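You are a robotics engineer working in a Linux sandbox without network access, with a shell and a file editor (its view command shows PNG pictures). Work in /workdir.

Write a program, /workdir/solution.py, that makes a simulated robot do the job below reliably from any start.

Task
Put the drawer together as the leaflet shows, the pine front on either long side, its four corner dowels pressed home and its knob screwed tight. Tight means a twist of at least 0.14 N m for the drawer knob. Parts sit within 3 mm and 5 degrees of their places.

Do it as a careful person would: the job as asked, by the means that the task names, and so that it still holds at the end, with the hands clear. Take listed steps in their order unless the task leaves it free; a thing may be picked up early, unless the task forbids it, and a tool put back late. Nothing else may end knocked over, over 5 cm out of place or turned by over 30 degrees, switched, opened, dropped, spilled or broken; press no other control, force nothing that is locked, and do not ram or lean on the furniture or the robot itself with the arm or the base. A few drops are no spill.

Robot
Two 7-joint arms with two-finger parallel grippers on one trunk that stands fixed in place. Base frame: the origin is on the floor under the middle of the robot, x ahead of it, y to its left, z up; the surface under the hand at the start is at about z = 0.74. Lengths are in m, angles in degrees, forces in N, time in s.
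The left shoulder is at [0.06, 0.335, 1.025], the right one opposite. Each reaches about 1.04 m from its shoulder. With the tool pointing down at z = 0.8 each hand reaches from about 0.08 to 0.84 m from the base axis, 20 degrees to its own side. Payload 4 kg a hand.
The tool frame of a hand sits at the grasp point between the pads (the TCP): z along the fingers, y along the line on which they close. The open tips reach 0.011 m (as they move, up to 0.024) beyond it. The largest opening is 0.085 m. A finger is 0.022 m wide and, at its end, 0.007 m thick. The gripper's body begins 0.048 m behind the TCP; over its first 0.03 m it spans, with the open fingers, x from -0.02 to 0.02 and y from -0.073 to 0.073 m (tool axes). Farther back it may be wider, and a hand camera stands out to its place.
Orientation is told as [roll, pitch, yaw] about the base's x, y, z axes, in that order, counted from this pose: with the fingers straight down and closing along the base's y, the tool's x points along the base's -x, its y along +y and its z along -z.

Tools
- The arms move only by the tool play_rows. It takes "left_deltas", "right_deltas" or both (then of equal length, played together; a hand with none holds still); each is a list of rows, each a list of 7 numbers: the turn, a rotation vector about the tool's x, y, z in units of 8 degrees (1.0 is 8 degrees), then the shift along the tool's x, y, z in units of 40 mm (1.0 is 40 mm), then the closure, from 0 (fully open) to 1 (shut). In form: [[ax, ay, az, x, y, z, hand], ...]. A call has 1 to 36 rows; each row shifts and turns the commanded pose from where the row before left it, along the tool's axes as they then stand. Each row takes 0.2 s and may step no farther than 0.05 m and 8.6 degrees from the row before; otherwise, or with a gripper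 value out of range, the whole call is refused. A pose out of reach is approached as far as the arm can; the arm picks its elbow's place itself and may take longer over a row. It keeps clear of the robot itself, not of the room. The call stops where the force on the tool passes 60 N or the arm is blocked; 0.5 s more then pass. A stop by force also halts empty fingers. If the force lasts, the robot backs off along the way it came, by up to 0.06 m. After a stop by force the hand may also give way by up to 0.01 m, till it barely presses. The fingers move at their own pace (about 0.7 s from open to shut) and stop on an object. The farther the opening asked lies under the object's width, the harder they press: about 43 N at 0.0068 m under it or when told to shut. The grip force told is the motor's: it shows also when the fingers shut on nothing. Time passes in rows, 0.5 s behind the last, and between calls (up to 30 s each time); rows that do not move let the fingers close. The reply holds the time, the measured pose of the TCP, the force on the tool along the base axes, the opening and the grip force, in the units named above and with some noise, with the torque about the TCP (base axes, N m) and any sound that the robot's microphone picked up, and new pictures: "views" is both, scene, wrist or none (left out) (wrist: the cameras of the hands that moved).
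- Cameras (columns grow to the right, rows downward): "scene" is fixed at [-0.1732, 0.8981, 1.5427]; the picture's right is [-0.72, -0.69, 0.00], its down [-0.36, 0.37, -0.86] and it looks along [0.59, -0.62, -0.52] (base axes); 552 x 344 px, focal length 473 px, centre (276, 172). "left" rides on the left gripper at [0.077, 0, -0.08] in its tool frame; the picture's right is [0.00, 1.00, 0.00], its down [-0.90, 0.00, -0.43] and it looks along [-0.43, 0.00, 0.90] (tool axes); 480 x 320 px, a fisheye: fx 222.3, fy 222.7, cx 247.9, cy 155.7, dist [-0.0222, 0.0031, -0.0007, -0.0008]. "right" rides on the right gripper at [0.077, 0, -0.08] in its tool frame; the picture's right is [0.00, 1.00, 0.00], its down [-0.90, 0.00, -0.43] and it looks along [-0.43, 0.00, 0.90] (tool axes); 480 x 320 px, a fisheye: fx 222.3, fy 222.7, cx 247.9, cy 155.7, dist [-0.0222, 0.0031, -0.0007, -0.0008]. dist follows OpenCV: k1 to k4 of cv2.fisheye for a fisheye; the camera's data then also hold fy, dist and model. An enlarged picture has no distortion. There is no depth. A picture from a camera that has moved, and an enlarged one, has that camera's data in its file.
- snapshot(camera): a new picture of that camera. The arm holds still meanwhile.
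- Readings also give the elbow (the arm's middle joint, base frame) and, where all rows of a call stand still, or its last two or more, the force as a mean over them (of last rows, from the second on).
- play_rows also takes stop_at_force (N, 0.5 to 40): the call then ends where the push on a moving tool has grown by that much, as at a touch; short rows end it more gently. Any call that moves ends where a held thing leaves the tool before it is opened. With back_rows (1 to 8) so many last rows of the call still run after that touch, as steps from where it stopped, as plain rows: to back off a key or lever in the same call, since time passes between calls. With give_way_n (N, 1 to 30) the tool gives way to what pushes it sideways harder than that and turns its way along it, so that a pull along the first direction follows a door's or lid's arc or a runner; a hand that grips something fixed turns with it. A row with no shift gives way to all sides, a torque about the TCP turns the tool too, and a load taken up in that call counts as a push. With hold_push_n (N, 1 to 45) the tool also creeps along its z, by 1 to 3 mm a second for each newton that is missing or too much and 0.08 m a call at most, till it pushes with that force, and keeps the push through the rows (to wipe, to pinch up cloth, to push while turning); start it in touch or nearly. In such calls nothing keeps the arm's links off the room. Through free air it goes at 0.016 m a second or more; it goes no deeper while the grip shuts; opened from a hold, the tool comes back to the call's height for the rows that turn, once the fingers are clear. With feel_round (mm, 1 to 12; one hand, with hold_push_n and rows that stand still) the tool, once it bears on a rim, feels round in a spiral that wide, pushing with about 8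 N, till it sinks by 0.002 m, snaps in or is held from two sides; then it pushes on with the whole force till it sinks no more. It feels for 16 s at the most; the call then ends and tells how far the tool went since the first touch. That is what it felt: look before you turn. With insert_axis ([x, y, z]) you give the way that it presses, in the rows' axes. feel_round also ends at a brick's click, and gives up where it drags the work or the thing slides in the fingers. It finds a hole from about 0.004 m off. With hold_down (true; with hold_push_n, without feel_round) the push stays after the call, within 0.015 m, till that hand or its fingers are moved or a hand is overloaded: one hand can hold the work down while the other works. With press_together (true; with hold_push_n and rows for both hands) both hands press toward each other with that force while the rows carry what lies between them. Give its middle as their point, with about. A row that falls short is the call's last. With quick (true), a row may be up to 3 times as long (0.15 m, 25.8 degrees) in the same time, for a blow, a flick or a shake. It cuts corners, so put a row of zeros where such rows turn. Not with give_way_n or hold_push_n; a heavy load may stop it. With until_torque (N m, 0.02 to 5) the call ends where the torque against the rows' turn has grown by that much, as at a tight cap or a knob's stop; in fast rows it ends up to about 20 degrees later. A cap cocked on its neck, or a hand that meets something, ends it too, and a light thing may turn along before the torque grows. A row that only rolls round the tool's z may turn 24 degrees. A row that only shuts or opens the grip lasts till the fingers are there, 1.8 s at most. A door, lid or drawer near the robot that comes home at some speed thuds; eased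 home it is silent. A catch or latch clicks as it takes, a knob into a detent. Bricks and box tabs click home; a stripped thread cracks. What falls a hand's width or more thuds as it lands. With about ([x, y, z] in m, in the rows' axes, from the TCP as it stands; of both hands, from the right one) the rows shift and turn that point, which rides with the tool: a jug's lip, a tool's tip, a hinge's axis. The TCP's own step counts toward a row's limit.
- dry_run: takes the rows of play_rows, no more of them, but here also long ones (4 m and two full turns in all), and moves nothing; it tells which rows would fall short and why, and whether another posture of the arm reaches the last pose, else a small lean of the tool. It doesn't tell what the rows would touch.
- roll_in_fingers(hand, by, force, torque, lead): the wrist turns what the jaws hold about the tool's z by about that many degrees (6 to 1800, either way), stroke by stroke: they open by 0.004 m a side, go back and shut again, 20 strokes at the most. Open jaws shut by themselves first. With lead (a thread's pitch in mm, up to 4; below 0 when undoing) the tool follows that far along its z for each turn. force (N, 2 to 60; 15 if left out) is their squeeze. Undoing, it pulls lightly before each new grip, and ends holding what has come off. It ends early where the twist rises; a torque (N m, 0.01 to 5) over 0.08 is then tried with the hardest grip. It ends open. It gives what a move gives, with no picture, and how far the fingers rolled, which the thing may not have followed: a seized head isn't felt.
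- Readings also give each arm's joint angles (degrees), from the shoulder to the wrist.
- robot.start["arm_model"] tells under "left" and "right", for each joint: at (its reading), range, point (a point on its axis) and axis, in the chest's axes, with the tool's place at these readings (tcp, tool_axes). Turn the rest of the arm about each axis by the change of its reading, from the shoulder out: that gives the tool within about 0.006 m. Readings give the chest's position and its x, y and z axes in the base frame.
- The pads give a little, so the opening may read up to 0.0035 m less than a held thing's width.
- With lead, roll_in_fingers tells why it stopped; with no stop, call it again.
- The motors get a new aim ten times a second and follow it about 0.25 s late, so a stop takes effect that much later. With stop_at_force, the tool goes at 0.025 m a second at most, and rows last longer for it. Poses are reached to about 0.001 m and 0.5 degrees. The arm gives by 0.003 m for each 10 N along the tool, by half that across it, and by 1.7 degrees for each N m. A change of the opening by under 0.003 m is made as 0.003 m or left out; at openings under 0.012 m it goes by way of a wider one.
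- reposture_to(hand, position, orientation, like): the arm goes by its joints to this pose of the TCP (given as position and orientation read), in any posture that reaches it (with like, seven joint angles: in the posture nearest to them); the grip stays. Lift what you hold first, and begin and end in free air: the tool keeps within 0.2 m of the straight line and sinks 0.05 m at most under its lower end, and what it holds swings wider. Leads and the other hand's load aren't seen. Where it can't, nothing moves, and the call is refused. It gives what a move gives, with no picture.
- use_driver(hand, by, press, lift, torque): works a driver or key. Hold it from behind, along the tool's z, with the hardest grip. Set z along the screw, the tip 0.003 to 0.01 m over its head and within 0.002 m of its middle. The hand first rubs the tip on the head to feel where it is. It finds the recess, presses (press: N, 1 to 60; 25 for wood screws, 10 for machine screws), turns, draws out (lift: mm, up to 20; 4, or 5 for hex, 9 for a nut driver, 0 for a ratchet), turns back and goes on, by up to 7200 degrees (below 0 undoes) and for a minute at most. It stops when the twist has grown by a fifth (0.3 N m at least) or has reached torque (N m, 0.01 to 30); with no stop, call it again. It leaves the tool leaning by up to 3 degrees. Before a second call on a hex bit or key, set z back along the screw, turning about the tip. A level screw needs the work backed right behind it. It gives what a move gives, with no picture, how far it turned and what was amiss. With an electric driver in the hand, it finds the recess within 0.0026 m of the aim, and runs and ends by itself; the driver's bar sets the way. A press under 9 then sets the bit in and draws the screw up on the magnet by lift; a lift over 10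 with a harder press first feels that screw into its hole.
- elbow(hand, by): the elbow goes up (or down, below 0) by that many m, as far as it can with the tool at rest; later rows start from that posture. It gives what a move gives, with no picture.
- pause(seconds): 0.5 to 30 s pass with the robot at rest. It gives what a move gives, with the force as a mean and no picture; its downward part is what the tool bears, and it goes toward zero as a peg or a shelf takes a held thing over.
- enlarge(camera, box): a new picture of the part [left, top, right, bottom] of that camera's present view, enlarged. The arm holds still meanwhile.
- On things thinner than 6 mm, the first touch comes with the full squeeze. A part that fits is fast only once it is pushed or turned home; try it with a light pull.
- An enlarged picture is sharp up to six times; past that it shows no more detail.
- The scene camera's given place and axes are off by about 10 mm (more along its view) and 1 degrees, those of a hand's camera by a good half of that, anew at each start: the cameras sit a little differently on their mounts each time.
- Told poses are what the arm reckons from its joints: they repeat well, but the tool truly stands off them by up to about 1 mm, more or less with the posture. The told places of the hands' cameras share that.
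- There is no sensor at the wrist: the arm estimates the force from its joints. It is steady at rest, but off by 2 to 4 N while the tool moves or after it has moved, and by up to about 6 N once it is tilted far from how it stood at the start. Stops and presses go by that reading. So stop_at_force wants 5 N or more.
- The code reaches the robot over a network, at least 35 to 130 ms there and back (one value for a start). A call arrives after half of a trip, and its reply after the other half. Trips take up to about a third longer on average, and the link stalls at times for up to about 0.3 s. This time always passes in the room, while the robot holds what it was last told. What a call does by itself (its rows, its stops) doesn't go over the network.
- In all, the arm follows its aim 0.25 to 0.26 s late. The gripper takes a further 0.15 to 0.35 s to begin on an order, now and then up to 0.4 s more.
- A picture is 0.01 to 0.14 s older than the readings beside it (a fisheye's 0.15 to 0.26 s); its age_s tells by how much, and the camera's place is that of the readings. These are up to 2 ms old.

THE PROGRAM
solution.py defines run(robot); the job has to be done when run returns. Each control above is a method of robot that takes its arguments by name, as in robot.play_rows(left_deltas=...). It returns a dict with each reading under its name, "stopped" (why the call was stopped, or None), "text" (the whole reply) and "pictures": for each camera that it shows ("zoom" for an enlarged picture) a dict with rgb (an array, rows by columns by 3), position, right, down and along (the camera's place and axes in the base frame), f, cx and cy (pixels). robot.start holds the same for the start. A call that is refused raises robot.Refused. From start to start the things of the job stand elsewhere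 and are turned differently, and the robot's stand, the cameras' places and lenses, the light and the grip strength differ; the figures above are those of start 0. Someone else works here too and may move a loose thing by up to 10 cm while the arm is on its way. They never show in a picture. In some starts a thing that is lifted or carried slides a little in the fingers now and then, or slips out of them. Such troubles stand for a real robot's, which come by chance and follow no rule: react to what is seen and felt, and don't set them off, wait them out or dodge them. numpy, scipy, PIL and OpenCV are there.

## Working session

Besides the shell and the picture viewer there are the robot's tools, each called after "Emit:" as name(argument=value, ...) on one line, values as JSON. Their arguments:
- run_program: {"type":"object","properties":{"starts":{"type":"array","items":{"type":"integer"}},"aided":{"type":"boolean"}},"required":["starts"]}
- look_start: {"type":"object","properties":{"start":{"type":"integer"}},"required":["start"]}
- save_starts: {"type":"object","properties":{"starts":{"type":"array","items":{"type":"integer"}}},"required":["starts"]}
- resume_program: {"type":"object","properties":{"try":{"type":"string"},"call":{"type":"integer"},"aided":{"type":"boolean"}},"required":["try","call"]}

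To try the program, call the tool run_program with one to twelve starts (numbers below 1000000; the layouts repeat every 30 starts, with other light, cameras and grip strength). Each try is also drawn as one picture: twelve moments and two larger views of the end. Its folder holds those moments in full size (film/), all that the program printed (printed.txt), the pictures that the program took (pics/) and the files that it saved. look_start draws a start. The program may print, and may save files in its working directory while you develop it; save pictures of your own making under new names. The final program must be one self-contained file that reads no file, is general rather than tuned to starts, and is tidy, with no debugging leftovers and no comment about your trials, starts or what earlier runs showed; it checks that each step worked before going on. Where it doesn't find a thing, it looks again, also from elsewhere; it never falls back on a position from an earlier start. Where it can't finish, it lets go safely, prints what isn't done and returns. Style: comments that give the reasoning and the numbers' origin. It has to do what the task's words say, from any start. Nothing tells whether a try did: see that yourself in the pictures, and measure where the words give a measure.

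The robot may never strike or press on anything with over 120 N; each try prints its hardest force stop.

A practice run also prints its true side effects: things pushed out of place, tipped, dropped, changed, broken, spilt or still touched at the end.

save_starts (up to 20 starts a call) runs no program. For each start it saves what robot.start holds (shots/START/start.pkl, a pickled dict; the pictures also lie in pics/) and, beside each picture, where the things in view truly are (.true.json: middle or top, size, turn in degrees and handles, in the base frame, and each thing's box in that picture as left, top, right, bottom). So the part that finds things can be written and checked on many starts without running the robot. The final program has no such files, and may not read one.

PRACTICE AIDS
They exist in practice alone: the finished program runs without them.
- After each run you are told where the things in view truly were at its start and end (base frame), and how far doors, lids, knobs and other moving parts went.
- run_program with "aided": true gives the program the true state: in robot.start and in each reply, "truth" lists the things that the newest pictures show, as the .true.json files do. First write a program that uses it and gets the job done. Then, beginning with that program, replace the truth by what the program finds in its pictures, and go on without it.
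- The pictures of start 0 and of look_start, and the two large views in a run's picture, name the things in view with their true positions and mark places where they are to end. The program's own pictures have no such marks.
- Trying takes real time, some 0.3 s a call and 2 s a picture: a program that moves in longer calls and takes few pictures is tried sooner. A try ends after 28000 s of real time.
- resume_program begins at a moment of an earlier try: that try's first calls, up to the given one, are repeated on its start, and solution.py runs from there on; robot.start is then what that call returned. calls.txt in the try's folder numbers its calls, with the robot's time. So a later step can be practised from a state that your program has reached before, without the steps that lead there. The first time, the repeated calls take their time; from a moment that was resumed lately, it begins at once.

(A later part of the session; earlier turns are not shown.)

```bash
cd /workdir && cat src/g_scene.py src/c_shapes.py
```

```text
# ---------------------------------------------------------------- what is where

class Mishap(Exception):
    """A step did not go as planned; the robot looks again and tries anew."""


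class Part(Thing):
    """`seat`: its pose in the drawer. Heights over the seat, along its z: `entry`, where it can first
    touch the drawer, and `release`, where the fingers let go. `slot`: its place on the board, where it is sought first."""

    def __init__(self, name, shape, seat, entry, release, slot):
        super().__init__(name, shape, None)
        self.seat, self.entry, self.release, self.slot = seat, entry * MM, release * MM, slot
        self.lost = self.seated = self.pressed = self.jammed = False


def kit():
    """The parts in the leaflet's order. The front goes on the robot's side, where its knob can be turned."""
    return [Part("right side", SIDE, place(0, -109, 24), 10, 0, place(135, 267, 18)),
            Part("left side", SIDE, place(0, 109, 24, 180), 10, 0, place(135, 315, 18, 180)),
            Part("back", BACK, place(64, 0, 24, 90), 24, 0, place(55, -240, 18)),
            Part("front", FRONT, place(-64, 0, 24, -90), 24, 0, place(55, -310, 9) @ turn("x", -90)),
            *[Part(f"dowel {n + 1}", DOWEL, place(64 * sx, 109 * sy, 28), 41.5, 19, place(125 + 25 * sx, 193 + 19 * sy, 16.5))
              for n, (sx, sy) in enumerate(SIGNS[2:] + SIGNS[:2])],
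            *[Part(f"long divider {n + 1}", LONG, place(x, 0, 22, 90), 48, 0, place(55, y, 16)) for n, (x, y) in enumerate(((30, -160), (-30, -198)))],
            *[Part(f"short divider {n + 1}", SHORT, place(0, y, 22), 48, 0, place(-30, 201 + 38 * n, 16)) for n, y in enumerate((-76, -26, 26, 76))],
            Part("trough", TROUGH, place(0, 0, 37, 90), 16, 6, place(150, 0, 0, 90)),
            Part("knob", KNOB, place(-82, 0, 24) @ turn("y", -90), 11, 4.8, place(-70, 160, 3))]


def corners_of(thing, margin=0.0):
    return carry(thing.pose, skin(thing.shape.bounds[None] + [[-margin], [margin]], 1.0))


def toward(azimuth, elevation):
    return (turn("z", azimuth) @ turn("y", -elevation))[:3, 0]


class Scene:
    """Keeps track of the things on the table, and moves the hands round them."""

    def __init__(self, robot):
        readings = dict(robot.start)
        self.hands = [Hand(robot, readings, name) for name in ("left", "right")]
        self.lenses = {hand: View(robot.start["pictures"][hand.name], hand, []) for hand in self.hands}
        self.parts = kit()
        self.bottom, self.board, self.racks = Thing("bottom", BOTTOM, None), Thing("board", BOARD, None), Thing("racks", RACKS, None)
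        self.loads = {}     # hand: (part, its pose in the tool's frame)

    def other(self, hand):
        return self.hands[hand is self.hands[0]]

    def things(self, *left_out):
        for hand, (part, held) in self.loads.items():
            part.pose = hand.pose @ held
        return [thing for thing in [self.board, self.racks, self.bottom] + [part for part in self.parts if not part.lost] if thing not in left_out]

    def ground(self, *left_out):
        return Ground(self.things(*left_out, *[part for part, _ in self.loads.values()]), self.board.pose)

    def drawer(self):
        return [self.bottom] + [part for part in self.parts if part.seated and isinstance(part.shape, Blocks)]

    # ---- moving

    def rest_pose(self, hand):
        return aiming([0.36, 0.42 * hand.side, 1.0], 0)

    def course(self, hand, goal, ground, width=0.0):
        """The height at which the hand and its load clear all that lies on the way to `goal`, and whether the other hand is in that way."""
        points, berth, other = hull_at(max(width, hand.width)).points, 0.03, self.other(hand)
        if hand in self.loads:
            part, held = self.loads[hand]
            points, berth = np.r_[points, carry(held, part.shape.points[::3])], 0.016
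        route = np.array([hand.aim, *hand.route(hand.aim, goal)])
        height = (route[:, 2, 3] + berth - ground.gap(route, points, 2)).max()
        path = [up(max(0, height - pose[2, 3])) @ pose for pose in route[1:]] + [goal]
        return height, any(clash(other.aim, other.width, pose, points, 0.035) or arms_meet(hand, pose, other, other.aim) for pose in path)

    def travel(self, hand, goal, width=None, yielding=True, ground=None):
        """Takes the hand over everything in the way to `goal`; the other hand steps aside if need be."""
        ground, other = ground or self.ground(), self.other(hand)
        for attempt in range(3):
            height, blocked = self.course(hand, goal, ground, width or 0.0)
            if blocked and yielding:
                self.park(other, ground)
            if width is not None and ground.gap(hand.aim, hull_at(width).points, 1) < 0:       # no room to open here
                hand.go(up(max(0, height - hand.aim[2, 3])) @ hand.aim)
            start = up(max(0, height - hand.aim[2, 3])) @ hand.aim
            stopped = hand.travel(goal, height, width=width, rest=2)
            if stopped:     # with a joint at its end, the way back is the only sure one
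                self.check(hand, SHORT_OF not in stopped and stopped)
                hand.travel(start, height)
            hand.raise_elbow()
            if not stopped and (attempt == 2 or (abs(hand.joints) < JOINT_ENDS - 8).all()):
                return
            if stopped and "other arm" in stopped:
                other.raise_elbow()
                if yielding:
                    self.park(other, ground)
            elif attempt < 2:
                self.unwind(hand, goal)
        hand.failures.append(goal)
        raise Mishap(f"the {hand.name} arm cannot get there")

    def park(self, hand, ground=None):
        self.travel(hand, self.rest_pose(hand), yielding=False, ground=ground)

    def unwind(self, hand, goal):
        """A joint is at its end, so the arm takes another posture. On the way the tool may stray by
        0.2 m and sink by 0.05 m, so that is done high up and well before the leaflet."""
        def aloft(pose):
            return shift(min(0.0, 0.55 - pose[0, 3]), 0, max(0.0, 0.98 - pose[2, 3])) @ pose

        hand.go(up(0.06) @ hand.aim, aloft(up(0.06) @ hand.aim))
        try:
            if hand.aim[2, 3] > 0.94:
                hand.reposture(aloft(goal))
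        except hand.robot.Refused:
            pass

    @staticmethod
    def check(hand, stopped):
        if stopped:
            raise Mishap(f"the {hand.name} hand was stopped: {stopped}")

    # ---- looking

    def look(self, hand, points=None):
        """A picture by the hand's camera, enlarged round `points` (six times at most)."""
        if points is None:
            return View(hand.call("snapshot", camera=hand.name)["pictures"][hand.name], hand, self.hands)
        lens = self.lenses[hand].through(hand.pose @ hand.mount @ CAMERA)
        size = np.array(lens.image.shape[1::-1])
        pixels = np.clip(lens.project(points), 0, size)
        half = np.clip(np.ptp(pixels, axis=0).max() / 2 + 4, 40, size[1] / 2)
        middle = np.clip((pixels.min(0) + pixels.max(0)) / 2, half, size - half)
        frame = [int(corner) for corner in np.r_[middle - half, middle + half]]
        return View(hand.call("enlarge", camera=hand.name, box=frame)["pictures"]["zoom"], hand, self.hands)

    def find_bottom(self):
        """The bottom is the one light rectangle of its size on dark ground. Sought in a wide picture,
        redrawn as from straight above at 2 mm a pixel, on a table that is about 0.74 m high."""
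        xs, ys, level = np.arange(0.25, 1.0, 0.002), np.arange(-0.55, 0.55, 0.002), 0.764
        points = np.stack(np.meshgrid(xs, ys, [level], indexing="ij"), -1)[:, :, 0]
        unknown = Ground([], shift(0.7, 0, level + 0.1))       # till the kit has been seen, it is taken to stand 0.1 m high everywhere
        for hand, x, y in zip(self.hands[::-1] * 2, (0.47, 0.47, 0.55, 0.55), (-0.05, 0.05, -0.25, 0.25)):
            for mover, goal in ((self.other(hand), self.rest_pose(self.other(hand))), (hand, aiming([x, y, 1.03], 0, 25))):
                self.travel(mover, goal, OPENING, ground=unknown)
            view = self.look(hand)
            pixels = view.project(points)
            red, _, blue = np.moveaxis(view.sample(pixels), -1, 0)
            woody = (np.log(np.maximum(red - 0.5 * blue, 25)) - np.log(25)) * view.shows(pixels)
            matches, yaws = [], np.arange(-45, 46, 2)
            for yaw in yaws:
                x, y = np.tensordot(turn("z", -yaw)[:2, :2], np.mgrid[-75:76, -75:76] * 2, 1)
                rim = np.maximum(abs(x) - 70, abs(y) - 115)
                inner, outer = rim < -2, (rim > 2) & (rim < 14)
                matches.append(cv2.filter2D(woody, -1, inner / inner.sum() - outer / outer.sum()))
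            yaws, places, found = yaws[np.argmax(matches, 0)].ravel(), points.reshape(-1, 3), []
            for peak in pick_apart(np.argsort(-np.max(matches, 0).ravel()), places / 0.08, 5):
                guess = Thing("bottom", BOTTOM, shift(*places[peak]) @ turn("z", yaws[peak]))
                pose = fit([guess], [], [view], guess.pose, [4, 4, 3, 0.3, 0.3, 1.5]) @ guess.pose
                expected, share = evidence([guess.at(pose)], [], [view])
                found.append((share * (expected > 40), pose))
            share, pose = max(found, key=lambda result: result[0])
            if share > 0.55:
                return shift(*pose[:2, 3], level) @ turn("z", heading(pose[:3, 0]))
        raise Mishap("the drawer's bottom is not to be seen")

    def calibrate(self):
        """The cameras sit some millimetres off on their mounts, and the arms disagree by one or two.
        Both follow from views of the bottom with the hands turned and tilted in different ways."""
        views, sightings, corners = [], [], skin(BOTTOM.bounds[None] * [1, 1, 0], 1.0)
        for hand in self.hands[::-1]:
            for twist, tilt, distance in ((0, 12, 0.27), (70, 5, 0.24), (50, 45, 0.23), (0, 48, 0.25), (-50, 45, 0.23), (-70, 5, 0.24), (0, -5, 0.21)):
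                pose = aiming([0, 0, 0], heading(self.bottom.middle - hand.shoulder) + twist, tilt) @ CAMERA @ turn("x", 8)
                pose[:3, 3] = self.bottom.middle - distance * pose[:3, 2]
                pose = pose @ turn("x", -8) @ inv(CAMERA)
                if strain(hand, pose) < 6:
                    self.travel(hand, pose)
                    view = self.look(hand, carry(self.bottom.pose, corners * 1.15))
                    seen = self.bottom.at(fit([self.bottom], [], [view], self.bottom.pose, [7, 7, 5, 0.8, 0.8, 1.2], 150) @ self.bottom.pose)
                    if evidence([seen], [], [view])[1] > 0.4:
                        views.append(view)
                        sightings.append(view.project(carry(seen.pose, corners)))
        if min(sum(view.name == hand.name for view in views) for hand in self.hands) < 3:
            raise Mishap("the cameras could not be calibrated")

        def unpack(x):      # millimetres and degrees: two mounts, the bottom, half the arms' disagreement
            left, right, bottom = (shift(*x[k:k + 3] * MM) @ spin(x[k + 3:k + 6]) for k in (0, 6, 12))
            mounts = {"left": about(CAMERA[:3, 3], left), "right": about(CAMERA[:3, 3], right)}
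            return mounts, self.bottom.pose @ bottom, {"left": x[18:] * MM, "right": -x[18:] * MM}

        def misfit(x):
            mounts, bottom, biases = unpack(x)
            cameras = [shift(*biases[view.name]) @ view.tool @ mounts[view.name] @ inv(view.tool) @ view.camera for view in views]
            errors = [view.through(camera).project(carry(bottom, corners)) - seen for view, camera, seen in zip(views, cameras, sightings)]
            return np.r_[np.ravel(errors) / 0.7, x / np.array(([6] * 3 + [1] * 3) * 2 + [20, 20, 10, 0.1, 0.1, 3] + [1.5] * 3)]

        mounts, pose, biases = unpack(least_squares(misfit, np.zeros(21), loss="soft_l1").x)
        for hand in self.hands:
            hand.mount, hand.bias, hand.aim = mounts[hand.name], biases[hand.name], shift(*biases[hand.name]) @ hand.aim
        self.lay_out(shift(*pose[:3, 3]) @ turn("z", heading(pose[:3, 0])))

    def lay_out(self, pose):
        """Expects the kit on a board at `pose`; the surveys then check each part."""
        self.board.pose = self.racks.pose = self.bottom.pose = pose
        for part in self.parts:
            part.pose = pose @ part.slot

    def register(self, views, anchors, doubt):
        """Corrects each view's camera by things whose places are known. That takes out what the arms
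        misreckon in that posture: `doubt` mm, and a sixth as many degrees."""
        others = self.things(*anchors)
        return [view.through(inv(fit(anchors, others, [view], view.camera, [doubt] * 3 + [doubt / 6] * 3, 20)) @ view.camera) for view in views]

    def follow(self, anchors, riders, views):
        """Moves `riders` if the views show `anchors` clearly better a few millimetres away."""
        others = self.things(*anchors)
        motion = fit(anchors, others, views, self.bottom.pose, [2, 2, 0.01, 0.01, 0.01, 0.6])
        (_, before), (expected, after) = (evidence([thing.at(by @ thing.pose) for thing in anchors], others, views) for by in (np.eye(4), motion))
        log("  follow", anchors[0].name, dp(motion @ self.bottom.pose, self.bottom.pose), np.round([expected, before * 100, after * 100]))
        if after - before > max(0.06, 15 / (expected + 1)):
            for thing in riders:
                thing.pose = motion @ thing.pose

    def view_from(self, centre, radius, slants, favoured):
        """A list with an enlarged picture of a region, taken from one of the directions `slants`
        by the hand that gets there best; it is empty if neither does."""
        ground, options = self.ground(), []
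        for hand in self.hands if len(slants) else []:
            poses, cost = vantages(hand, centre, centre + max(0.2, 1.9 * radius) * slants, ground)
            cost += norm(poses[:, :3, 3] - hand.aim[:3, 3], axis=1) - 30 * unit((poses @ CAMERA)[:, :3, 3] - centre) @ favoured
            options += [(cost.min(), hand, poses[cost.argmin()])] if len(cost) else []
        if not options:
            return []
        _, hand, pose = min(options, key=lambda option: option[0])
        if norm((self.other(hand).aim[:3, 3] - centre)[:2]) < radius + 0.08:       # it would hide things
            self.park(self.other(hand))
        self.travel(hand, pose, OPENING, ground=ground)
        return [self.look(hand, centre + np.vstack([circle(radius, z, 12) for z in (-0.01, min(radius / 2, 0.045))]))]

    def survey(self, centre, radius=0.15):
        """Looks at a region from four sides: seeks the lost parts there, and makes sure that the others are where they were."""
        views = []
        for azimuth in (180, 270, 0, 90):
            slants = np.array([toward(azimuth + aside, elevation) for elevation in (50, 60, 70, 80) for aside in (-25, 0, 25)])
            views += self.view_from(centre, radius, slants, toward(azimuth, 55))
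        if len(views) < 2:
            return
        # The board can slide on the table, and the drawer between its stops. The board's own edges lie in shadow.
        self.follow([self.racks], [self.board, self.racks, self.bottom, *self.parts], views)
        self.follow(self.drawer(), [self.bottom] + [part for part in self.parts if part.seated], views)
        views = self.register(views, [thing for thing in self.things(self.board) if isinstance(thing.shape, Blocks)], 0.6)
        near = [part for part in self.parts if not part.lost and norm((part.middle - centre)[:2]) < radius]
        self.seek([part for part in self.parts if part.lost], views)       # first, since these may lie on the others
        for part in near:
            self.confirm(part, views)
        self.seek([part for part in near if part.lost], views)

    def seek(self, parts, views):
        for part in parts:
            kin = [other for other in self.parts if other.shape is part.shape]
            hints = [self.board.pose @ other.slot for other in kin] + [self.seat(other) for other in kin]
            pose, share = search(part, views, self.things(), self.ground(), hints)
            if isinstance(part.shape, Turned) and share > 0.35:      # too small to show well in wide pictures
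                slants = np.array([toward(azimuth, elevation) for azimuth in range(0, 360, 20) for elevation in (45, 60, 75)])
                slants = slants[cast(self.things(), pose[:3, 3] + [0, 0, 3 * MM], slants)[1] < 0]
                closer = self.view_from(pose[:3, 3], 0.03, slants, [0, 0, -0.1])
                pose, share = search(part, views + closer, self.things(), self.ground(), hints)
            if share > 0.55:
                part.pose, part.lost = pose, False

    def confirm(self, part, views):
        """Refits a part near where it should be. Parts that are there show 70 to 90 % of their edges."""
        others = self.things(part)
        pose = fit([part], others, views, part.pose, [1.5, 1.5, 1.5, 2, 1, 1], 20) @ part.pose
        expected, share = evidence([part.at(pose)], others, views)
        if expected < 5:
            return
        if share < (0.55 if len(views) > 1 and not part.seated else 0.42):
            part.lost, part.seated = True, False
        elif not part.seated or self.off_seat(part, pose) > 3 * MM:
            part.pose, part.seated = pose, False

    def seat(self, part, height=0.0):
        return self.bottom.pose @ part.seat @ up(height)

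    def height(self, part):
        return (inv(self.seat(part)) @ part.pose)[2, 3]

    def off_seat(self, part, pose, height=0.0):
        """How far the part's farthest end is from where it belongs."""
        ends = skin(part.shape.bounds[None] * ([0, 0, 1] if isinstance(part.shape, Turned) else 1), 1.0)
        return min(norm(carry(pose, ends) - carry(self.seat(part, height) @ twin, ends), axis=1).max() for twin in part.shape.twins)


# ---------------------------------------------------------------- shapes (given in mm, kept in m)

def box(size, x=0.0, y=0.0, z=0.0):
    return np.array([x, y, z]) + np.outer([-0.5, 0.5], size)


def span(x, y, z):
    return np.sort(np.transpose([x, y, z]), axis=0).astype(float)


def inside(boxes, points, margin=0.0):
    points = np.asarray(points)[..., None, :]
    return ((points > boxes[:, 0] - margin) & (points < boxes[:, 1] + margin)).all(-1).any(-1)


def skin(boxes, spacing):
    """Points on the faces of the boxes."""
    points = [np.zeros((0, 3))]
    for low, high in boxes:
        ticks = [np.linspace(a, b, int(np.ceil((b - a) / spacing)) + 1) for a, b in zip(low, high)]
        grid = np.stack(np.meshgrid(*ticks), -1).reshape(-1, 3)
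        points.append(grid[((grid == low) | (grid == high)).any(1)])
    return np.vstack(points)


def circle(radius, z, count):
    angles = np.linspace(0, 2 * np.pi, count + 1)
    return np.c_[radius * np.cos(angles), radius * np.sin(angles), np.full(count + 1, z)]


class Blocks:
    """Boxes less cuts. `holes` are (x, y, z, diameter) of bores' mouths, `pegs` only hide things."""

    def __init__(self, stuff, blocks, cuts=(), holes=(), pegs=(), turns=(0,)):
        self.stuff, self.twins = stuff, [turn("z", angle) for angle in turns]
        blocks, cuts, self.pegs = (np.reshape(b, (-1, 2, 3)) * MM for b in (blocks, cuts, pegs))
        self.bounds = np.array([blocks.min((0, 1)), blocks.max((0, 1))])
        planes = [np.unique(np.round(np.r_[blocks, cuts][..., a], 6)) for a in range(3)]
        cells = np.stack(np.meshgrid(*[(p[1:] + p[:-1]) / 2 for p in planes], indexing="ij"), -1)
        solid = inside(blocks, cells) & ~inside(cuts, cells)
        self.boxes = self.merged(solid.copy(), planes) if len(cuts) else blocks
        self.lines, self.corners = self.outer_edges(solid, planes)
        self.pieces = np.vstack([self.cut_up(*line) for line in self.lines])
        for x, y, z, diameter in holes:
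            rim = (circle(diameter / 2, z, 10) + [x, y, 0]) * MM
            self.pieces = np.r_[self.pieces, np.stack([rim[:-1], rim[1:]], 1)]
        self.marks = np.arange(len(self.pieces)) >= len(self.pieces) - 10 * len(holes)

    @cached_property
    def points(self):
        return skin(self.boxes, 2 * MM)

    @cached_property
    def surface(self):
        return np.r_[self.points, skin(self.pegs, 2 * MM)]

    @staticmethod
    def merged(solid, planes):
        boxes = []
        while solid.any():
            low = np.argwhere(solid)[0]
            high = low + 1
            for step in np.eye(3, dtype=int):
                while (high + step <= solid.shape).all() and solid[tuple(map(slice, low, high + step))].all():
                    high = high + step
            solid[tuple(map(slice, low, high))] = False
            boxes.append([[p[i] for p, i in zip(planes, end)] for end in (low, high)])
        return np.array(boxes)

    @staticmethod
    def outer_edges(solid, planes):
        """Grid lines with just one solid cell round them, and the normals of their two faces."""
        lines, corners = [], []
        for a in range(3):
            order = [a, (a + 1) % 3, (a + 2) % 3]
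            cells = np.pad(solid.transpose(order), 1).astype(int)
            quarters = {(i, j): cells[:, i:cells.shape[1] - 1 + i, j:cells.shape[2] - 1 + j] for i in (0, 1) for j in (0, 1)}
            for (i, j), quarter in quarters.items():
                steps = np.diff(quarter * (sum(quarters.values()) == 1), axis=0).transpose(1, 2, 0)
                for first, last in zip(np.argwhere(steps > 0), np.argwhere(steps < 0)):
                    lines.append([[planes[k][np.roll(end, 1)[order.index(k)]] for k in range(3)] for end in (first, last)])
                    corners.append([np.eye(3)[order[1]] * (1 - 2 * i), np.eye(3)[order[2]] * (1 - 2 * j)])
        return np.array(lines), np.array(corners)

    @staticmethod
    def cut_up(a, b):
        """Pieces of up to 8 mm: long enough to average the chipboard's speckle out."""
        ends = np.linspace(a, b, int(np.ceil(norm(b - a) / (8 * MM))) + 1)
        return np.stack([ends[:-1], ends[1:]], 1)

    def outline(self, eye):
        return self.pieces, self.marks


class Turned:
    """A body of revolution about z, from (z, radius) pairs."""

    def __init__(self, stuff, profile, reversible=False):
        self.stuff = stuff
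        self.twins = [turn("z", angle) @ turn("x", flip) for angle in range(0, 360, 15) for flip in (0, 180)[:1 + reversible]]
        z, radius = np.transpose(profile) * MM
        self.levels = np.unique(np.r_[z, np.arange(z[0], z[-1], MM)].round(6))
        self.radii = np.interp(self.levels, z, radius)
        self.points = self.surface = np.vstack([circle(r, level, 36) for level, r in zip(self.levels, self.radii)])
        self.bounds = np.array([self.points.min(0), self.points.max(0)])
        self.pegs, self.boxes = self.bounds[None], np.zeros((0, 2, 3))
        self.profile = z, radius

    def outline(self, eye):
        """The silhouette from `eye`: rims and grazing lines, less what lies before or behind a cross-section."""
        z, radius = self.profile
        rims = [circle(r, level, 8 + int(r / MM)) for level, r in zip(z, radius)]
        pieces = [np.stack([rim[:-1], rim[1:]], 1) for rim in rims]
        ends = [np.c_[rim[:-1, :2] + rim[1:, :2]] for rim in rims]
        for rim, middle, r in zip(pieces, ends, radius):     # tangents instead of chords
            rim[..., :2] *= (2 * r / norm(middle, axis=1))[:, None, None]
        for k in range(len(z) - 1):
            slope = (radius[k + 1] - radius[k]) / (z[k + 1] - z[k])
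            cosine = (radius[k] + slope * (eye[2] - z[k])) / (norm(eye[:2]) + 1e-9)
            if abs(cosine) < 1 and z[k + 1] - z[k] > 2 * MM:
                for angle in np.arctan2(eye[1], eye[0]) + np.array([-1, 1]) * np.arccos(cosine):
                    pieces.append(Blocks.cut_up(*[np.array([radius[j] * np.cos(angle), radius[j] * np.sin(angle), z[j]]) for j in (k, k + 1)]))
        pieces = np.vstack(pieces)
        rays = pieces.mean(1) - eye
        crossings = eye[:2] + rays[:, None, :2] * ((self.levels - eye[2]) / (rays[:, 2:] + 1e-12))[..., None]
        free = (norm(crossings, axis=2) > self.radii - 0.1 * MM).all(1)
        return pieces[free], np.zeros(free.sum(), bool)


# The kit, as measured in enlarged pictures. Panels: x along them, y through them (grooves at +y), z up.
def grooves(places):
    return [box([6.7, 4, 48], x, 4) for x in places]


def long_wall(stuff, pegs=()):
    return Blocks(stuff, box([230, 12, 48]), grooves([-76, -26, 26, 76]) + [box([12.3, 12, 24], s * 108.85, 0, -12) for s in (-1, 1)],
                  [(s * 109, 0, 24, 6.3) for s in (-1, 1)], pegs)


SIDE = Blocks("wood", box([140, 12, 48]), grooves([-30, 30]) + [box([12.3, 12, 24], s * 63.85, 0, 12) for s in (-1, 1)],
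              [(s * 64, 0, 0, 6.4) for s in (-1, 1)])
BACK = long_wall("wood")
FRONT = long_wall("pine", box([5, 11, 5], y=-11.5))
LONG = Blocks("wood", box([213, 6, 44]), [box([6.7, 6, 22.5], x, 0, 10.75) for x in (-76, -26, 26, 76)], turns=(0, 180))
SHORT = Blocks("wood", box([123, 6, 44]), [box([37.9, 6, 16], z=14)] + [box([6.7, 6, 22.5], x, 0, -10.75) for x in (-30, 30)],
               turns=(0, 180))
TROUGH = Blocks("walnut", box([203, 37, 18]), box([190, 27, 14], z=2), turns=(0, 180))
DOWEL = Turned("walnut", [(-21.5, 1.8), (-20, 3), (20, 3), (21.5, 1.8)], reversible=True)
KNOB = Turned("yellow", [(-12, 8.3), (-6.8, 6.9), (-3, 6.9), (1.2, 12.7), (5.5, 13), (9.1, 12.6), (12, 7.1)])

# The drawer's frame has its origin on top of the bottom's middle, x away from the robot.
SIGNS = [(1, 1), (-1, 1), (-1, -1), (1, -1)]
BOTTOM = Blocks("wood", box([140, 230, 9], z=-4.5),
                pegs=[box([6, 6, 10], sx * x, sy * y, 5) for x, y in ((64, 51), (47, 109)) for sx, sy in SIGNS])

# The board's frame is the drawer's when the bottom lies in the middle of its stops.
BOARD = Blocks("board", span([-105, 215], [-364, 364], [-24, -9]))
RACKS = Blocks("rack", [box([12, 30, 6], sx * 77, sy * 81, -6) for sx, sy in SIGNS] + [box([36, 14, 6], 0, s * 122.5, -6) for s in (-1, 1)]
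               + [span([x - 9, x + 9], y, [-9, 9]) for x, y in ((-5, (-258, -144)), (115, (-258, -144)), (100, (249, 333)),
                                                                 (170, (249, 333)), (-75, (185, 331)), (15, (185, 331)))]
               + [span([x - 6, x + 6], [-338, -282], [-9, 3]) for x in (-5, 115)] + [span([86, 164], [160, 226], [-9, 9])],
               [span([-20, 130], [y - t, y + t], [-6, 9]) for y, t in ((-240, 6.7), (-198, 3.7), (-160, 3.7))]
               + [span([85, 185], [y - 6.7, y + 6.7], [-6, 9]) for y in (267, 315)]
               + [span([-90, 30], [y - 3.7, y + 3.7], [-6, 9]) for y in (201, 239, 277, 315)])


def place(x, y, z, yaw=0):
    return shift(x * MM, y * MM, z * MM) @ turn("z", yaw)


class Thing:
    def __init__(self, name, shape, pose):
        self.name, self.shape, self.pose = name, shape, pose

    def at(self, pose):
        return Thing(self.name, self.shape, pose)

    @property
    def middle(self):
        return self.pose[:3, 3]
```

```bash
cd /workdir && cat src/e_plan.py src/f_search.py
```

```text
# ---------------------------------------------------------------- room for the hands

def tips(width):
    """How far the fingertips stand beyond the TCP: they swing on 57 mm links, 24 mm out when shut."""
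    return 0.024 - 0.057 + np.sqrt(0.057 ** 2 - (width / 2 - 0.006) ** 2)


class Hull:
    """Boxes round a hand in its tool frame, as measured in the other hand's pictures."""
    stuff, boxes = "hand", np.zeros((0, 2, 3))

    def __init__(self, width):
        self.width, half, tip = width, width / 2 / MM, tips(width) / MM
        levels, inner, outer = [tip - 38, tip - 46, tip - 56, -48, -64, -85], [half, half * 0.8, half * 0.4, 0, 0], half + np.array([24, 33, 45, 58, 70])
        self.fingers = MM * np.array([span([-11, 11], [s * half, s * (half + thick)], z) for s in (-1, 1)
                                      for thick, z in ((7, [tip - 5, tip]), (12, [tip - 22, tip - 5]), (15, [tip - 38, tip - 22]))])
        self.links = MM * np.array([span([-20, 20], [s * inner[k], s * min(outer[k], 73)], levels[k:k + 2]) for s in (-1, 1) for k in range(5)])
        self.body = MM * np.array([span([-38, 38], [-38, 38], [-135, -85]), span([-52, -30], [-17, 17], [-122, -82]),
                                   span([30, 100], [-14, 14], [-118, -82]), span([38, 87], [-45, 45], [-178, -132]),
                                   span([-46, 46], [-46, 46], [-355, -135])])
        self.pegs = np.r_[self.fingers, self.links, self.body]
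        grow = np.array([[-1], [1]]) * MM
        self.finger_points = skin(self.fingers, 4 * MM)
        self.arm_points = np.r_[skin(self.links + 2 * grow, 7 * MM), skin(self.body + 8 * grow, 18 * MM)]
        self.points = np.r_[self.finger_points, self.arm_points]
        self.corners = skin(np.r_[self.fingers[::3], self.links[::5], self.body[2::2]], 1.0)


hull = lru_cache(None)(lambda millimetres: Hull(millimetres * MM))


def hull_at(width):
    return hull(int(round(np.clip(width, 0, OPENING) / MM)))


def carry_all(poses, points):
    return points @ poses[:, :3, :3].transpose(0, 2, 1) + poses[:, None, :3, 3]


class Ground:
    """The height of everything on the table, in 1 mm cells. What is clear of it stays clear going straight up."""
    CORNER, CELLS = np.array([0.15, -0.75]), (1000, 1500)

    def __init__(self, things, board):
        self.table = carry(board, BOARD.bounds)[0, 2]
        heights = np.full(self.CELLS, self.table, np.float32)
        points = np.vstack([np.zeros((0, 3))] + [carry(thing.pose, thing.shape.surface) for thing in things])
        points = points[np.argsort(points[:, 2])]
        heights[self.cells(points)] = points[:, 2]
        # The leaflet leans back on its stand behind the board.
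        behind = self.CORNER[0] + np.arange(self.CELLS[0]) * MM - carry(board, [0.245, 0, 0])[0]
        heights = np.maximum(heights, (self.table + np.clip(3 * behind, 0, 0.35))[:, None]).astype(np.float32)
        self.maps = [cv2.dilate(heights, cv2.getStructuringElement(cv2.MORPH_ELLIPSE if size > 3 else cv2.MORPH_RECT, (size, size))) for size in (3, 7, 25)]
        self.maps.append(cv2.erode(self.maps[0], np.ones((7, 7))))

    def height(self, points, berth=0):
        """The ground under `points`, widened by 1, 3 or 12 mm (berth 0, 1, 2) or narrowed by 2 mm (berth 3)."""
        return self.maps[berth][self.cells(points)]

    def cells(self, points):
        return tuple(np.clip(((points[..., a] - self.CORNER[a]) / MM).astype(int), 0, self.CELLS[a] - 1) for a in range(2))

    def gap(self, poses, points, berth=0):
        """For each pose, the least height of `points` over the ground."""
        points = carry_all(np.reshape(poses, (-1, 4, 4)), points)
        return (points[..., 2] - self.height(points, berth)).min(1)

    def bears(self, poses, points, within):
        """Whether a thing could rest at each pose: it neither floats nor lies far inside the ground."""
        points = carry_all(poses, points)
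        return (((points[..., 2] - self.height(points, 1)).min(1) < within)
                & ((points[..., 2] < self.height(points, 3) - within).mean(1) < 0.1))


def strain(hand, poses):
    """How awkward each pose is for the arm; 10 and more is out of its range. It takes the elbow to be up."""
    def beyond(value, easy, limit):
        return 10 * np.maximum((value - easy) / (limit - easy), 0) ** 3

    def angle(a, b):
        return np.degrees(np.arccos(np.clip((unit(a) * unit(b)).sum(-1), -1, 1)))

    along, (elbow, wrist) = poses[..., :3, 2], hand.limbs(poses)
    length = norm(wrist - hand.shoulder, axis=-1)
    hinge = np.cross(wrist - elbow, along)
    fifth, sixth, seventh = angle(hinge, np.cross([0, 0, 1], wrist - hand.shoulder)), angle(wrist - elbow, along), angle(hinge, -poses[..., :3, 1])
    # The wrist may also bend backward, with the joints before and behind it turned by half a turn; it returns from that badly.
    twist = np.minimum(beyond(fifth, 50, 165) + beyond(seventh, 80, 155), 1 + beyond(180 - fifth, 30, 165) + beyond(180 - seventh, 60, 155))
    return (beyond(length, 0.6, 0.722) + beyond(length, 0.38, 0.265) + beyond(sixth, 70, 115) + twist + beyond(angle(along, np.array([0, 0, -1])), 10, 125)
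            + beyond(-hand.side * wrist[..., 1], -0.05, 0.35) + beyond(norm(wrist[..., :2], axis=-1), 0.32, 0.17))


# ---------------------------------------------------------------- grips

Grip = namedtuple("Grip", "pose width centre firm")     # tool in the part's frame; centre and RMS radius of the contact
RIM, RIM_IN_HAND = np.array([[0, 0, 5.5], [0, 0, 15]]) * MM      # the knob is held by the rim of its head, 8 mm from the fingertips


@lru_cache(None)
def grips(shape):
    """All the ways to pinch a shape, as one Grip of arrays."""
    if shape is KNOB:
        poses = np.array([shift(*RIM) @ turn("y", angle) @ turn("z", flip) @ shift(*-RIM_IN_HAND) for angle in range(0, 181, 10) for flip in (0, 180)])
        return Grip(poses, np.full(len(poses), 26 * MM), np.tile(RIM, (len(poses), 1)), np.full(len(poses), 8 * MM))
    found, pegs = [], shape.surface[len(shape.points):]
    # Besides square across its faces, a leaning panel can be pinched by its two long edges.
    for roll, angle in itertools.product([0] if shape is DOWEL else (0, 60, 75, 90, 105, 120), range(0, 360, 15)):
        frame = turn("x", roll) @ turn("y", angle)
        points = shape.points @ frame[:3, :3]
        low, high = points[:, 1].min(), points[:, 1].max()
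        faces = [points[abs(points[:, 1] - side) < 0.3 * MM] for side in (low, high)]
        proud = pegs @ frame[:3, :3]
        proud = proud[abs(proud[:, 1] - (low + high) / 2) > (high - low) / 2]
        tip, step = tips(high - low), 2 * MM if shape is DOWEL else 8 * MM
        for across in np.arange(-15, 16) * step:
            under = [face[abs(face[:, 0] - across) < 10.5 * MM] for face in faces]
            if not all(map(len, under)):
                continue
            # The part must stay before the links, and before the body and the camera.
            deepest = min(points[(points[:, 0] > across - a) & (points[:, 0] < across + b), 2].min() + room
                          for a, b, room in ((0.022, 0.022, 0.04), (0.105, 0.105, 0.095)))
            deepest = min([deepest, *proud[abs(proud[:, 0] - across) < 0.016, 2] - 2 * MM])
            for depth in max(face[:, 2].min() for face in under) + np.array([3, 4.5, 9, 14, 19, 25]) * MM:
                pads = [face[(face[:, 2] < depth) & (face[:, 2] > depth - 0.037)] for face in under]
                if depth > deepest or not all(map(len, pads)):
                    break
                a, b = (pad.mean(0) for pad in pads)
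                if norm((a - b)[::2]) < 0.62 * (high - low):       # within the pads' friction
                    firm = min(np.sqrt(pad[:, ::2].var(0).sum()) for pad in pads) * min(1, (depth - max(a[2], b[2])) / (4 * MM)) ** 0.5
                    found += [(frame @ shift(across, (low + high) / 2, depth - tip) @ turn("z", flip), high - low,
                               carry(frame, (a + b) / 2), firm * (1 if roll % 90 == 0 else 0.6)) for flip in (0, 180)]
    grip = Grip(*map(np.array, zip(*found)))
    keep = (grip.firm > 1.2 * MM) & (abs(((grip.centre - grip.pose[:, :3, 3]) * grip.pose[:, :3, 0]).sum(1)) < (1 if shape is not DOWEL else 9 * MM))
    return Grip(*(column[keep] for column in grip))


def way_in(poses):
    """The direction from which the jaws come over a thing: as near to straight above as passes between them."""
    closing = poses[..., :3, 1]
    return unit(np.array([0, 0, 1]) - closing * closing[..., 2:])


def room_cost(poses, width, ground):
    """The cost of the crowding at each tool pose (inf: it collides), and how far each jaw may open beyond `width`."""
    cost, spare = np.full(len(poses), np.inf), np.zeros(len(poses))
    shut = hull_at(width)
    live = np.flatnonzero(ground.gap(poses, shut.finger_points) > 0.3 * MM)
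    live = live[ground.gap(poses[live], shut.arm_points) > 0]
    for extra, berth, price in ((7 * MM, 1, 0), (4.5 * MM, 1, 0.3), (4 * MM, 0, 1.0), (2 * MM, 0, 2.5)):
        opened = hull_at(width + 2 * extra)
        backed = poses[live].copy()
        backed[:, :3, 3] += 0.02 * way_in(backed)
        clear = (ground.gap(poses[live], opened.finger_points, berth) > 0.3 * MM) & (ground.gap(backed, opened.finger_points) > 0)
        clear[clear] = ground.gap(poses[live[clear]], opened.arm_points) > 0
        cost[live[clear]], spare[live[clear]] = price, extra
        live = live[~clear]
    return cost, spare


Station = namedtuple("Station", "poses ground tilt")     # equivalent poses of a part; the tool's best tilt there, or None
Choice = namedtuple("Choice", "cost hand width grip tools spares")      # the tool's pose and the jaws' spare room at each station


def lying(part, ground, tilt=None):
    """The station at which a part is now. The grips of a round one are listed for one azimuth only."""
    twins = [turn("z", angle) for angle in range(0, 360, 15)] if isinstance(part.shape, Turned) else [np.eye(4)]
    return Station([part.pose @ twin for twin in twins], ground, tilt)


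def rank(hand, shape, stations, count=1, balance=1.0, allowed=None):
    """The cheapest grips that serve at all the stations. Cheap bounds come first, so that few need the full test."""
    grip = grips(shape)
    sideways = ((grip.centre - grip.pose[:, :3, 3]) * grip.pose[:, :3, 0]).sum(1)
    own = (4 * MM / grip.firm) ** 2 + balance * (grip.centre[:, 0] / 0.02) ** 2 + (sideways / (6 * MM)) ** 2
    if allowed is not None:
        own = np.where(allowed, own, np.inf)
    tools, bounds = [], []
    for station in stations:
        poses = np.array(station.poses)[:, None] @ grip.pose
        cost = strain(hand, poses) + (poses[..., 2, 1] / 0.5) ** 2 + hand.shunned(poses)
        if station.tilt is not None:
            cost += ((np.degrees(np.arctan2(poses[..., 2, 0], -poses[..., 2, 2])) - station.tilt) / 22) ** 2
        cost[(cost > 10) | (poses[..., 2, 2] > -0.2) | np.isinf(own)] = np.inf
        for width in np.unique(grip.width):
            live = np.isfinite(cost) & (grip.width == width)
            cost[live] += np.where(station.ground.gap(poses[live], hull_at(width).corners) > 0, 0, np.inf)
        tools.append(poses)
        bounds.append(cost)
    least = own + sum(bound.min(0) for bound in bounds)
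    found = []
    for index in np.argsort(least)[:np.isfinite(least).sum()][:2500]:
        if len(found) >= count and found[count - 1].cost <= least[index]:
            break
        total, chosen, spares = own[index], [], []
        for station, poses, bound in zip(stations, tools, bounds):
            live = np.flatnonzero(bound[:, index] < bound[:, index].min() + 4)
            cost, spare = room_cost(poses[live, index], grip.width[index], station.ground)
            cost += bound[live, index]
            total += cost.min()
            chosen.append(poses[live[cost.argmin()], index])
            spares.append(spare[cost.argmin()])
            if np.isinf(total):
                break
        else:
            found.append(Choice(total, hand, grip.width[index], grip.pose[index], chosen, spares))
            found.sort(key=lambda choice: choice.cost)
    return found[:count]


def clash(pose, width, other_pose, points, margin):
    """Whether `points`, carried by `other_pose`, come within `margin` of a hand."""
    points = carry(inv(pose) @ other_pose, points)
    return inside(hull_at(width).pegs, points[norm(points[:, :2], axis=1) < 0.105 + margin], margin).any()


def arms_meet(hand, pose, other, other_pose):
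    """Whether two arms, each some 0.1 m thick, come too near each other."""
    a, b = (np.linspace([h.shoulder, *h.limbs(p)], [*h.limbs(p), carry(p, [0, 0, -0.17])], 8).reshape(-1, 3) for h, p in ((hand, pose), (other, other_pose)))
    return norm(a[:, None] - b, axis=2).min() < 0.15


def vantages(hand, target, eyes, ground):
    """Tool poses that put the camera at one of `eyes` and `target` in the part of the picture
    above the fingers (12 degrees over its middle), with their costs."""
    turns = np.array([aiming([0, 0, 0], bearing, tilt) for bearing in range(0, 360, 20) for tilt in (0, 15, 30, 45, 60)])
    poses = np.repeat(turns[None], len(eyes), 0)
    poses[..., :3, 3] = np.array(eyes)[:, None] - turns[:, :3, :3] @ CAMERA[:3, 3]
    poses = poses.reshape(-1, 4, 4)
    x, y, z = np.einsum("ni,nij->jn", target - (poses @ CAMERA)[:, :3, 3], (poses @ CAMERA)[:, :3, :3])
    cost = strain(hand, poses) + (np.degrees(np.arctan2(x, z)) / 22) ** 2 + ((np.degrees(np.arctan2(y, z)) + 12) / 8) ** 2 + hand.shunned(poses)
    poses, cost = poses[cost < 10], cost[cost < 10]
    clear = (ground.gap(poses, hull_at(OPENING).points[::3], 2) > 0.03) & (poses[:, 2, 3] > ground.table + 0.12)
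    return poses[clear], cost[clear]


def meeting(giver, taker, shape, spot, ground):
    """The part's pose over `spot` at which two hands with these grips are most at ease, and its cost."""
    poses = np.tile(shift(*spot), (6000, 1, 1))
    poses[:, :3, :3] = Rotation.random(len(poses), 0).as_matrix()
    cost = 0
    for choice in (giver, taker):
        tools = poses @ choice.grip
        cost = cost + strain(choice.hand, tools) + choice.hand.shunned(tools) + 2 * (1 + choice.hand.side * tools[:, 1, 2]) ** 2
    pose = poses[cost.argmin()]
    points = np.vstack([shape.points] + [carry(choice.grip, hull_at(choice.width + 0.02).points) for choice in (giver, taker)])
    return up(0.03 - ground.gap(pose, points, 2)[0]) @ pose, cost.min()


def handovers(giver, taker, shape, here, there, spot):
    """Pairs of grips by which one hand picks a part up near an end and the other takes it from there."""
    along = grips(shape).centre[:, 0] / shape.bounds[1, 0]
    picks = [choice for side in (-1, 1) for least in (0.5, 0.75)
             for choice in rank(giver, shape, [here], 8, 0.05, side * along > least)]
    seats = rank(taker, shape, [there], 16) if picks else []
    found = []
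    for first, second in sorted(itertools.product(picks, seats), key=lambda pair: pair[0].cost + pair[1].cost):
        wide, points = first.width + 0.016, hull_at(second.width + 0.02).points
        if not any(clash(first.grip @ up(-a), wide, second.grip @ up(-b), points, 3 * MM) for a, b in ((0, 0), (0, 0.03), (0.03, 0))):
            pose, cost = meeting(first, second, shape, spot, here.ground)
            found.append((first.cost + second.cost + cost, first, second, pose))
            if len(found) == 12:
                break
    return found


# ---------------------------------------------------------------- seeking a part whose place is not known

FLIPS = np.array([np.eye(4), turn("x", 180), turn("y", 180), turn("z", 180)])      # these leave a box as it is


def pick_apart(order, features, count):
    """The first `count` of `order` whose features differ by more than 1 from all those taken before."""
    taken = []
    while len(order) and len(taken) < count:
        taken.append(order[0])
        order = order[norm(features[order] - features[order[0]], axis=1) > 1]
    return np.array(taken, int)


class Sketch:
    """The straight edges of a picture that no known thing accounts for."""
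    BINS = 12       # of direction

    def __init__(self, view, known):
        self.view = view
        logs = np.log(cv2.GaussianBlur(view.image, None, 0.8) + 25)
        layers = (logs.mean(2) - 3.2) * 104, (logs[..., 0] - logs[..., 2]) * 170 + 100       # brightness and warmth
        found = [cv2.createLineSegmentDetector().detect(layer.clip(0, 255).astype(np.uint8))[0] for layer in layers]
        segments = np.vstack([np.zeros((0, 2, 2))] + [lines.reshape(-1, 2, 2) + 0.5 for lines in found if lines is not None])
        segments = segments[norm(segments[:, 1] - segments[:, 0], axis=1) > 8]
        edges = Edges(view, known, [])
        self.known = self.nearness(edges.middle[:, None] + edges.along[:, None] * [[-0.6], [0.6]], 2.0)
        samples, along = np.linspace(segments[:, 0], segments[:, 1], 7), segments[:, 1] - segments[:, 0]
        rays = self.rays(samples[3])
        self.segments = segments[(self.read(self.known, samples, along).mean(0) < 0.5) & (cast(view.hands, view.eye, rays)[1] < 0)]
        self.fresh = self.nearness(self.segments, 2.5)

    def direction(self, along):
        return np.round(np.arctan2(along[..., 1], along[..., 0]) * self.BINS / np.pi).astype(int) % self.BINS

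    def nearness(self, segments, tolerance):
        """For each direction a map: 1 on the segments that run about that way, falling off over `tolerance` pixels."""
        maps = np.ones((self.BINS, *self.view.image.shape[:2]), np.uint8)
        for (a, b), direction in zip((segments * 16 - 8).astype(int).tolist(), self.direction(segments[:, 1] - segments[:, 0])):
            for k in (-1, 0, 1):
                cv2.line(maps[(direction + k) % self.BINS], a, b, 0, shift=4)
        return np.exp(-0.5 * (np.array([cv2.distanceTransform(m, cv2.DIST_L2, 3) for m in maps]).clip(0, 50) / tolerance) ** 2)

    def read(self, maps, pixels, along):
        u, v = np.moveaxis(np.clip(pixels, 0, np.array(maps.shape[:0:-1]) - 1).astype(int), -1, 0)
        return maps[self.direction(along), v, u] * self.view.shows(pixels)

    def rays(self, pixels):
        lens = self.view.picture
        flat = (pixels - [lens["cx"], lens["cy"]]) / lens["f"]
        return unit(np.concatenate([flat, np.ones_like(flat[..., :1])], -1)) @ self.view.camera[:3, :3].T

    def support(self, points, directions):
        pixels = self.view.project(points)
        return self.read(self.fresh, pixels, self.view.project(points + 0.002 * directions) - pixels)


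def lines_in_space(sketches, ground):
    """Stretches of line over the table on which the unexplained edges of two or more pictures agree."""
    found = [np.zeros((0, 2, 3))]
    for a, b in itertools.permutations(sketches, 2):
        rays, others = a.rays(a.segments), b.rays(b.segments)
        own, planes = (unit(np.cross(r[:, 0], r[:, 1])) for r in (rays, others))
        reach = (planes @ (b.view.eye - a.view.eye))[:, None] / (np.einsum("nek,mk->nme", rays, planes) + 1e-9)
        ends = (a.view.eye + reach[..., None] * rays[:, None])[(reach > 0.1).all(2) & (reach < 0.7).all(2) & (abs(own @ planes.T) < 0.985)]
        height = ends[..., 2] - ground.table
        found.append(ends[(height > -0.004).all(1) & (height < 0.13).all(1) & (abs(norm(ends[:, 1] - ends[:, 0], axis=1) - 0.13) < 0.11)])
    ends = np.vstack(found)
    ends = ends[ground.height(ends.mean(1), 3) < ends[..., 2].mean(1) + 0.004]
    along = ends[:, 1] - ends[:, 0]
    support = np.sort([sketch.support(np.linspace(ends[:, 0], ends[:, 1], 9), unit(along)).mean(0) for sketch in sketches], axis=0)
    score = support[:-1].sum(0) ** 2 * norm(along, axis=1) ** 0.7
    return ends[pick_apart(np.argsort(-score), np.c_[ends.mean(1), abs(along) / 2] / 0.004, 50)]


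def framed(points, x_axes, rolls):
    """Poses at `points` with these x axes, rolled about them by `rolls` radians."""
    level = unit(np.cross([0.001, 0.002, 1], x_axes))
    y_axes = level * np.cos(rolls)[:, None] + np.cross(x_axes, level) * np.sin(rolls)[:, None]
    poses = np.tile(np.eye(4), (len(points), 1, 1))
    poses[:, :3] = np.stack([x_axes, y_axes, np.cross(x_axes, y_axes), points], -1)
    return poses


def guesses_by_edges(shape, sketches, ground):
    """Lays the long edges of `shape` on lines in space at random, then breeds the poses that match best."""
    random, count = np.random.default_rng(0), 120000
    lines = lines_in_space(sketches, ground)
    if not len(lines):
        return []
    lines = lines[(random.random(count) ** 1.5 * len(lines)).astype(int)]
    poses = framed(lines.mean(1), unit(lines[:, 1] - lines[:, 0]) * random.choice([-1, 1], (count, 1)), random.uniform(0, 2 * np.pi, count))
    spots = shape.bounds[1] * random.choice([-1, 1], (count, 3))
    spots[:, 0] = random.uniform(-1, 1, count) * np.maximum(shape.bounds[1, 0] - norm(lines[:, 1] - lines[:, 0], axis=1) / 2, 0.004)
    poses[:, :3, 3] -= np.einsum("nij,nj->ni", poses[:, :3, :3], spots)

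    lengths = norm(shape.lines[:, 1] - shape.lines[:, 0], axis=1)
    which = np.repeat(np.arange(len(lengths)), np.round(np.sqrt(lengths / (6 * MM)) * (lengths > 5 * MM)).astype(int))
    along = shape.lines[which, 1] - shape.lines[which, 0]
    part = (np.arange(len(which)) - np.searchsorted(which, which) + 0.5) / np.bincount(which)[which]
    points, faces, weight = shape.lines[which, 0] + along * part[:, None], shape.corners[which], np.sqrt(lengths[which])

    def rate(batch):
        places, directions, score = carry_all(batch, points), unit(along) @ batch[:, :3, :3].transpose(0, 2, 1), 0
        for sketch in sketches:
            eyes = np.einsum("ni,nij->nj", sketch.view.eye - batch[:, :3, 3], batch[:, :3, :3])
            facing = (np.einsum("nj,pfj->npf", eyes, faces) > np.einsum("pj,pfj->pf", points, faces)).any(2)
            score = score + (sketch.support(places, directions) * facing) @ weight
        return score

    corners = skin(shape.bounds[None], 1.0)
    for size, kept in ((1.0, 400), (0.7, 200), (0.5, 120), (0.3, 60), (0.0, 14)):
        poses = poses[carry_all(poses, corners)[..., 2].min(1) > ground.table - 0.005]
        poses = poses[:60000][ground.bears(poses[:60000], points[::3], 0.008)][:30000]
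        if not len(poses):
            return []
        scores = np.concatenate([rate(poses[first:first + 2000]) for first in range(0, len(poses), 2000)])
        features = np.c_[poses[:, :3, 3] / 0.005, poses[:, :3, 0] / 0.05, poses[:, :3, 1] / 0.2]
        poses = poses[pick_apart(np.argsort(-scores)[:4000], features, kept)]
        if size:
            steps = np.tile(np.eye(4), (len(poses), 20, 1, 1))
            noise = random.normal(size=(len(poses), 16, 6)) * size
            steps[:, 4:, :3, :3] = Rotation.from_rotvec((noise[..., 3:] * [0.1, 0.015, 0.015]).reshape(-1, 3)).as_matrix().reshape(-1, 16, 3, 3)
            steps[:, 4:, :3, 3], steps[:, :4] = noise[..., :3] * [4 * MM, 1.2 * MM, 1.2 * MM], FLIPS
            poses = (poses[:, None] @ steps).reshape(-1, 4, 4)
    return list(poses)


def guesses_by_colour(shape, views, known, ground):
    """The knob is the yellowest and a dowel the reddest thing about: finds the places in space that are so in all views."""
    layers = []
    for view in views:
        red, green, blue = np.moveaxis(np.log(cv2.GaussianBlur(view.image, None, 1.5) + 12), -1, 0)
        layer = green - blue - 0.7 * (red - green) if shape is KNOB else red - green - 0.4 * (green - blue)
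        for thing in known:
            if thing.shape.stuff == shape.stuff:
                outline = cv2.convexHull(view.project(carry(thing.pose, skin(thing.shape.bounds[None] + [[-MM], [MM]], 1.0))).clip(-3000, 3000).astype(np.int32))
                cv2.fillConvexPoly(layer, outline, float(np.median(layer)))
        layers.append(copy(view))
        layers[-1].image = np.dstack([layer - np.median(layer)] * 3)

    def colour(points):
        """The mean over the views but the worst, in which the thing may be hidden."""
        pixels = [view.project(points) for view in layers]
        seen = np.sort([np.minimum(view.sample(p)[..., 0], 0.5) * view.shows(p) for view, p in zip(layers, pixels)], axis=0)
        return seen[len(views) > 2:].mean(0) + 0.3 * seen[0]

    middle = np.mean([view.eye + view.camera[:3, 2] * (ground.table + 0.04 - view.eye[2]) / view.camera[2, 2] for view in views], 0)
    grid = np.mgrid[-0.2:0.2:0.003, -0.2:0.2:0.003, 0.003:0.1:0.003].reshape(3, -1).T + [*middle[:2], ground.table]
    grid = grid[(grid[:, 2] > ground.height(grid, 3)) & (grid[:, 2] < ground.height(grid, 2) + 0.025)]
    grid = grid[:len(grid) // 100 * 100].reshape(-1, 100, 3)
    scores, grid = colour(grid).ravel(), grid.reshape(-1, 3)
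    random, found = np.random.default_rng(0), []
    for peak in grid[pick_apart(np.argsort(-scores)[:3000], grid / 0.025, 4)]:
        if shape is KNOB:       # it stands on either end, or lies with its axis 70 degrees from upright
            tilts = [(0, 0), (0, 180), *itertools.product(range(0, 360, 30), [70]), *itertools.product(range(0, 360, 60), (35, 110))]
            near = grid[(norm(grid - peak, axis=1) < 0.02) & (scores > 0.8 * scores[norm(grid - peak, axis=1) < 0.02].max())].mean(0)
            poses = np.array([shift(*near) @ turn("z", azimuth) @ turn("y", tilt) @ up(-2 * MM) for azimuth, tilt in tilts])
            poses[:, 2, 3] -= np.clip(ground.gap(poses, shape.points), -8 * MM, 8 * MM)
            found += list(poses)
        else:
            axes = unit(random.normal(size=(8000, 3)))
            poses = framed(peak + axes * random.uniform(-0.02, 0.02, (8000, 1)) + random.normal(size=(8000, 3)) * 2 * MM, axes, np.zeros(8000)) @ turn("y", 90)
            rated = colour(carry_all(poses, np.linspace([0, 0, -0.02], [0, 0, 0.02], 11))).mean(1)
            found += list(poses[pick_apart(np.argsort(-rated)[:500], np.c_[poses[:, :3, 3] / 0.005, abs(poses[:, :3, 2]) / 0.25], 3)])
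    return found


def search(part, views, known, ground, hints=()):
    """The pose of `part` that best explains what the views show beyond the known things, and the share of its edges seen.
    `hints` are slots and holes, where it may stand although that is inside the ground."""
    shape, sketches = part.shape, [Sketch(view, known) for view in views]

    def judged(pose, doubt):
        thing = part.at(fit([part.at(pose)], known, views, pose, doubt, 20) @ pose)
        seen = expected = 0.0
        for sketch in sketches:
            edges = Edges(sketch.view, [thing], known)
            weight = edges.weight * (1 - sketch.read(sketch.known, edges.middle, edges.along))
            seen, expected = seen + edges.shown() @ weight, expected + weight.sum()
        possible = ground.bears(thing.pose[None], shape.points, 0.004)[0] or any(
            norm((inv(hint) @ thing.pose)[:2, 3]) < 3 * MM and abs(hint[:3, 2] @ thing.pose[:3, 2]) > 0.98 for hint in hints)
        return (seen - 0.5 * expected) * possible, seen / (expected + 1e-9) * possible, thing.pose

    if isinstance(shape, Turned):
        results = [judged(pose, [3, 3, 3, 10, 10, 0.01]) for pose in [*hints, *guesses_by_colour(shape, views, known, ground)]]
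        flips = FLIPS[:1]
    else:
        results = [judged(pose, [3, 1.5, 1.5, 4, 1, 1]) for pose in [*hints, *guesses_by_edges(shape, sketches, ground)]]
        flips = FLIPS
    if not results:
        return None, 0.0
    best = max(results, key=lambda result: result[0])[2]
    score, share, pose = max(results + [judged(best @ flip, [4, 1, 1, 2, 0.5, 0.5]) for flip in flips], key=lambda result: result[0])
    return pose, share * (score > 3 or share < 0.55)


def wrong_way_round(part, others, views):
    """Whether a panel's grooves and notches are clearly elsewhere than they are believed to be."""
    if isinstance(part.shape, Turned):
        return False
    scores = [expected * (share - 0.5) for expected, share in (evidence([part.at(part.pose @ flip)], others, views) for flip in FLIPS)]
    return max(scores) > scores[0] + 4
```

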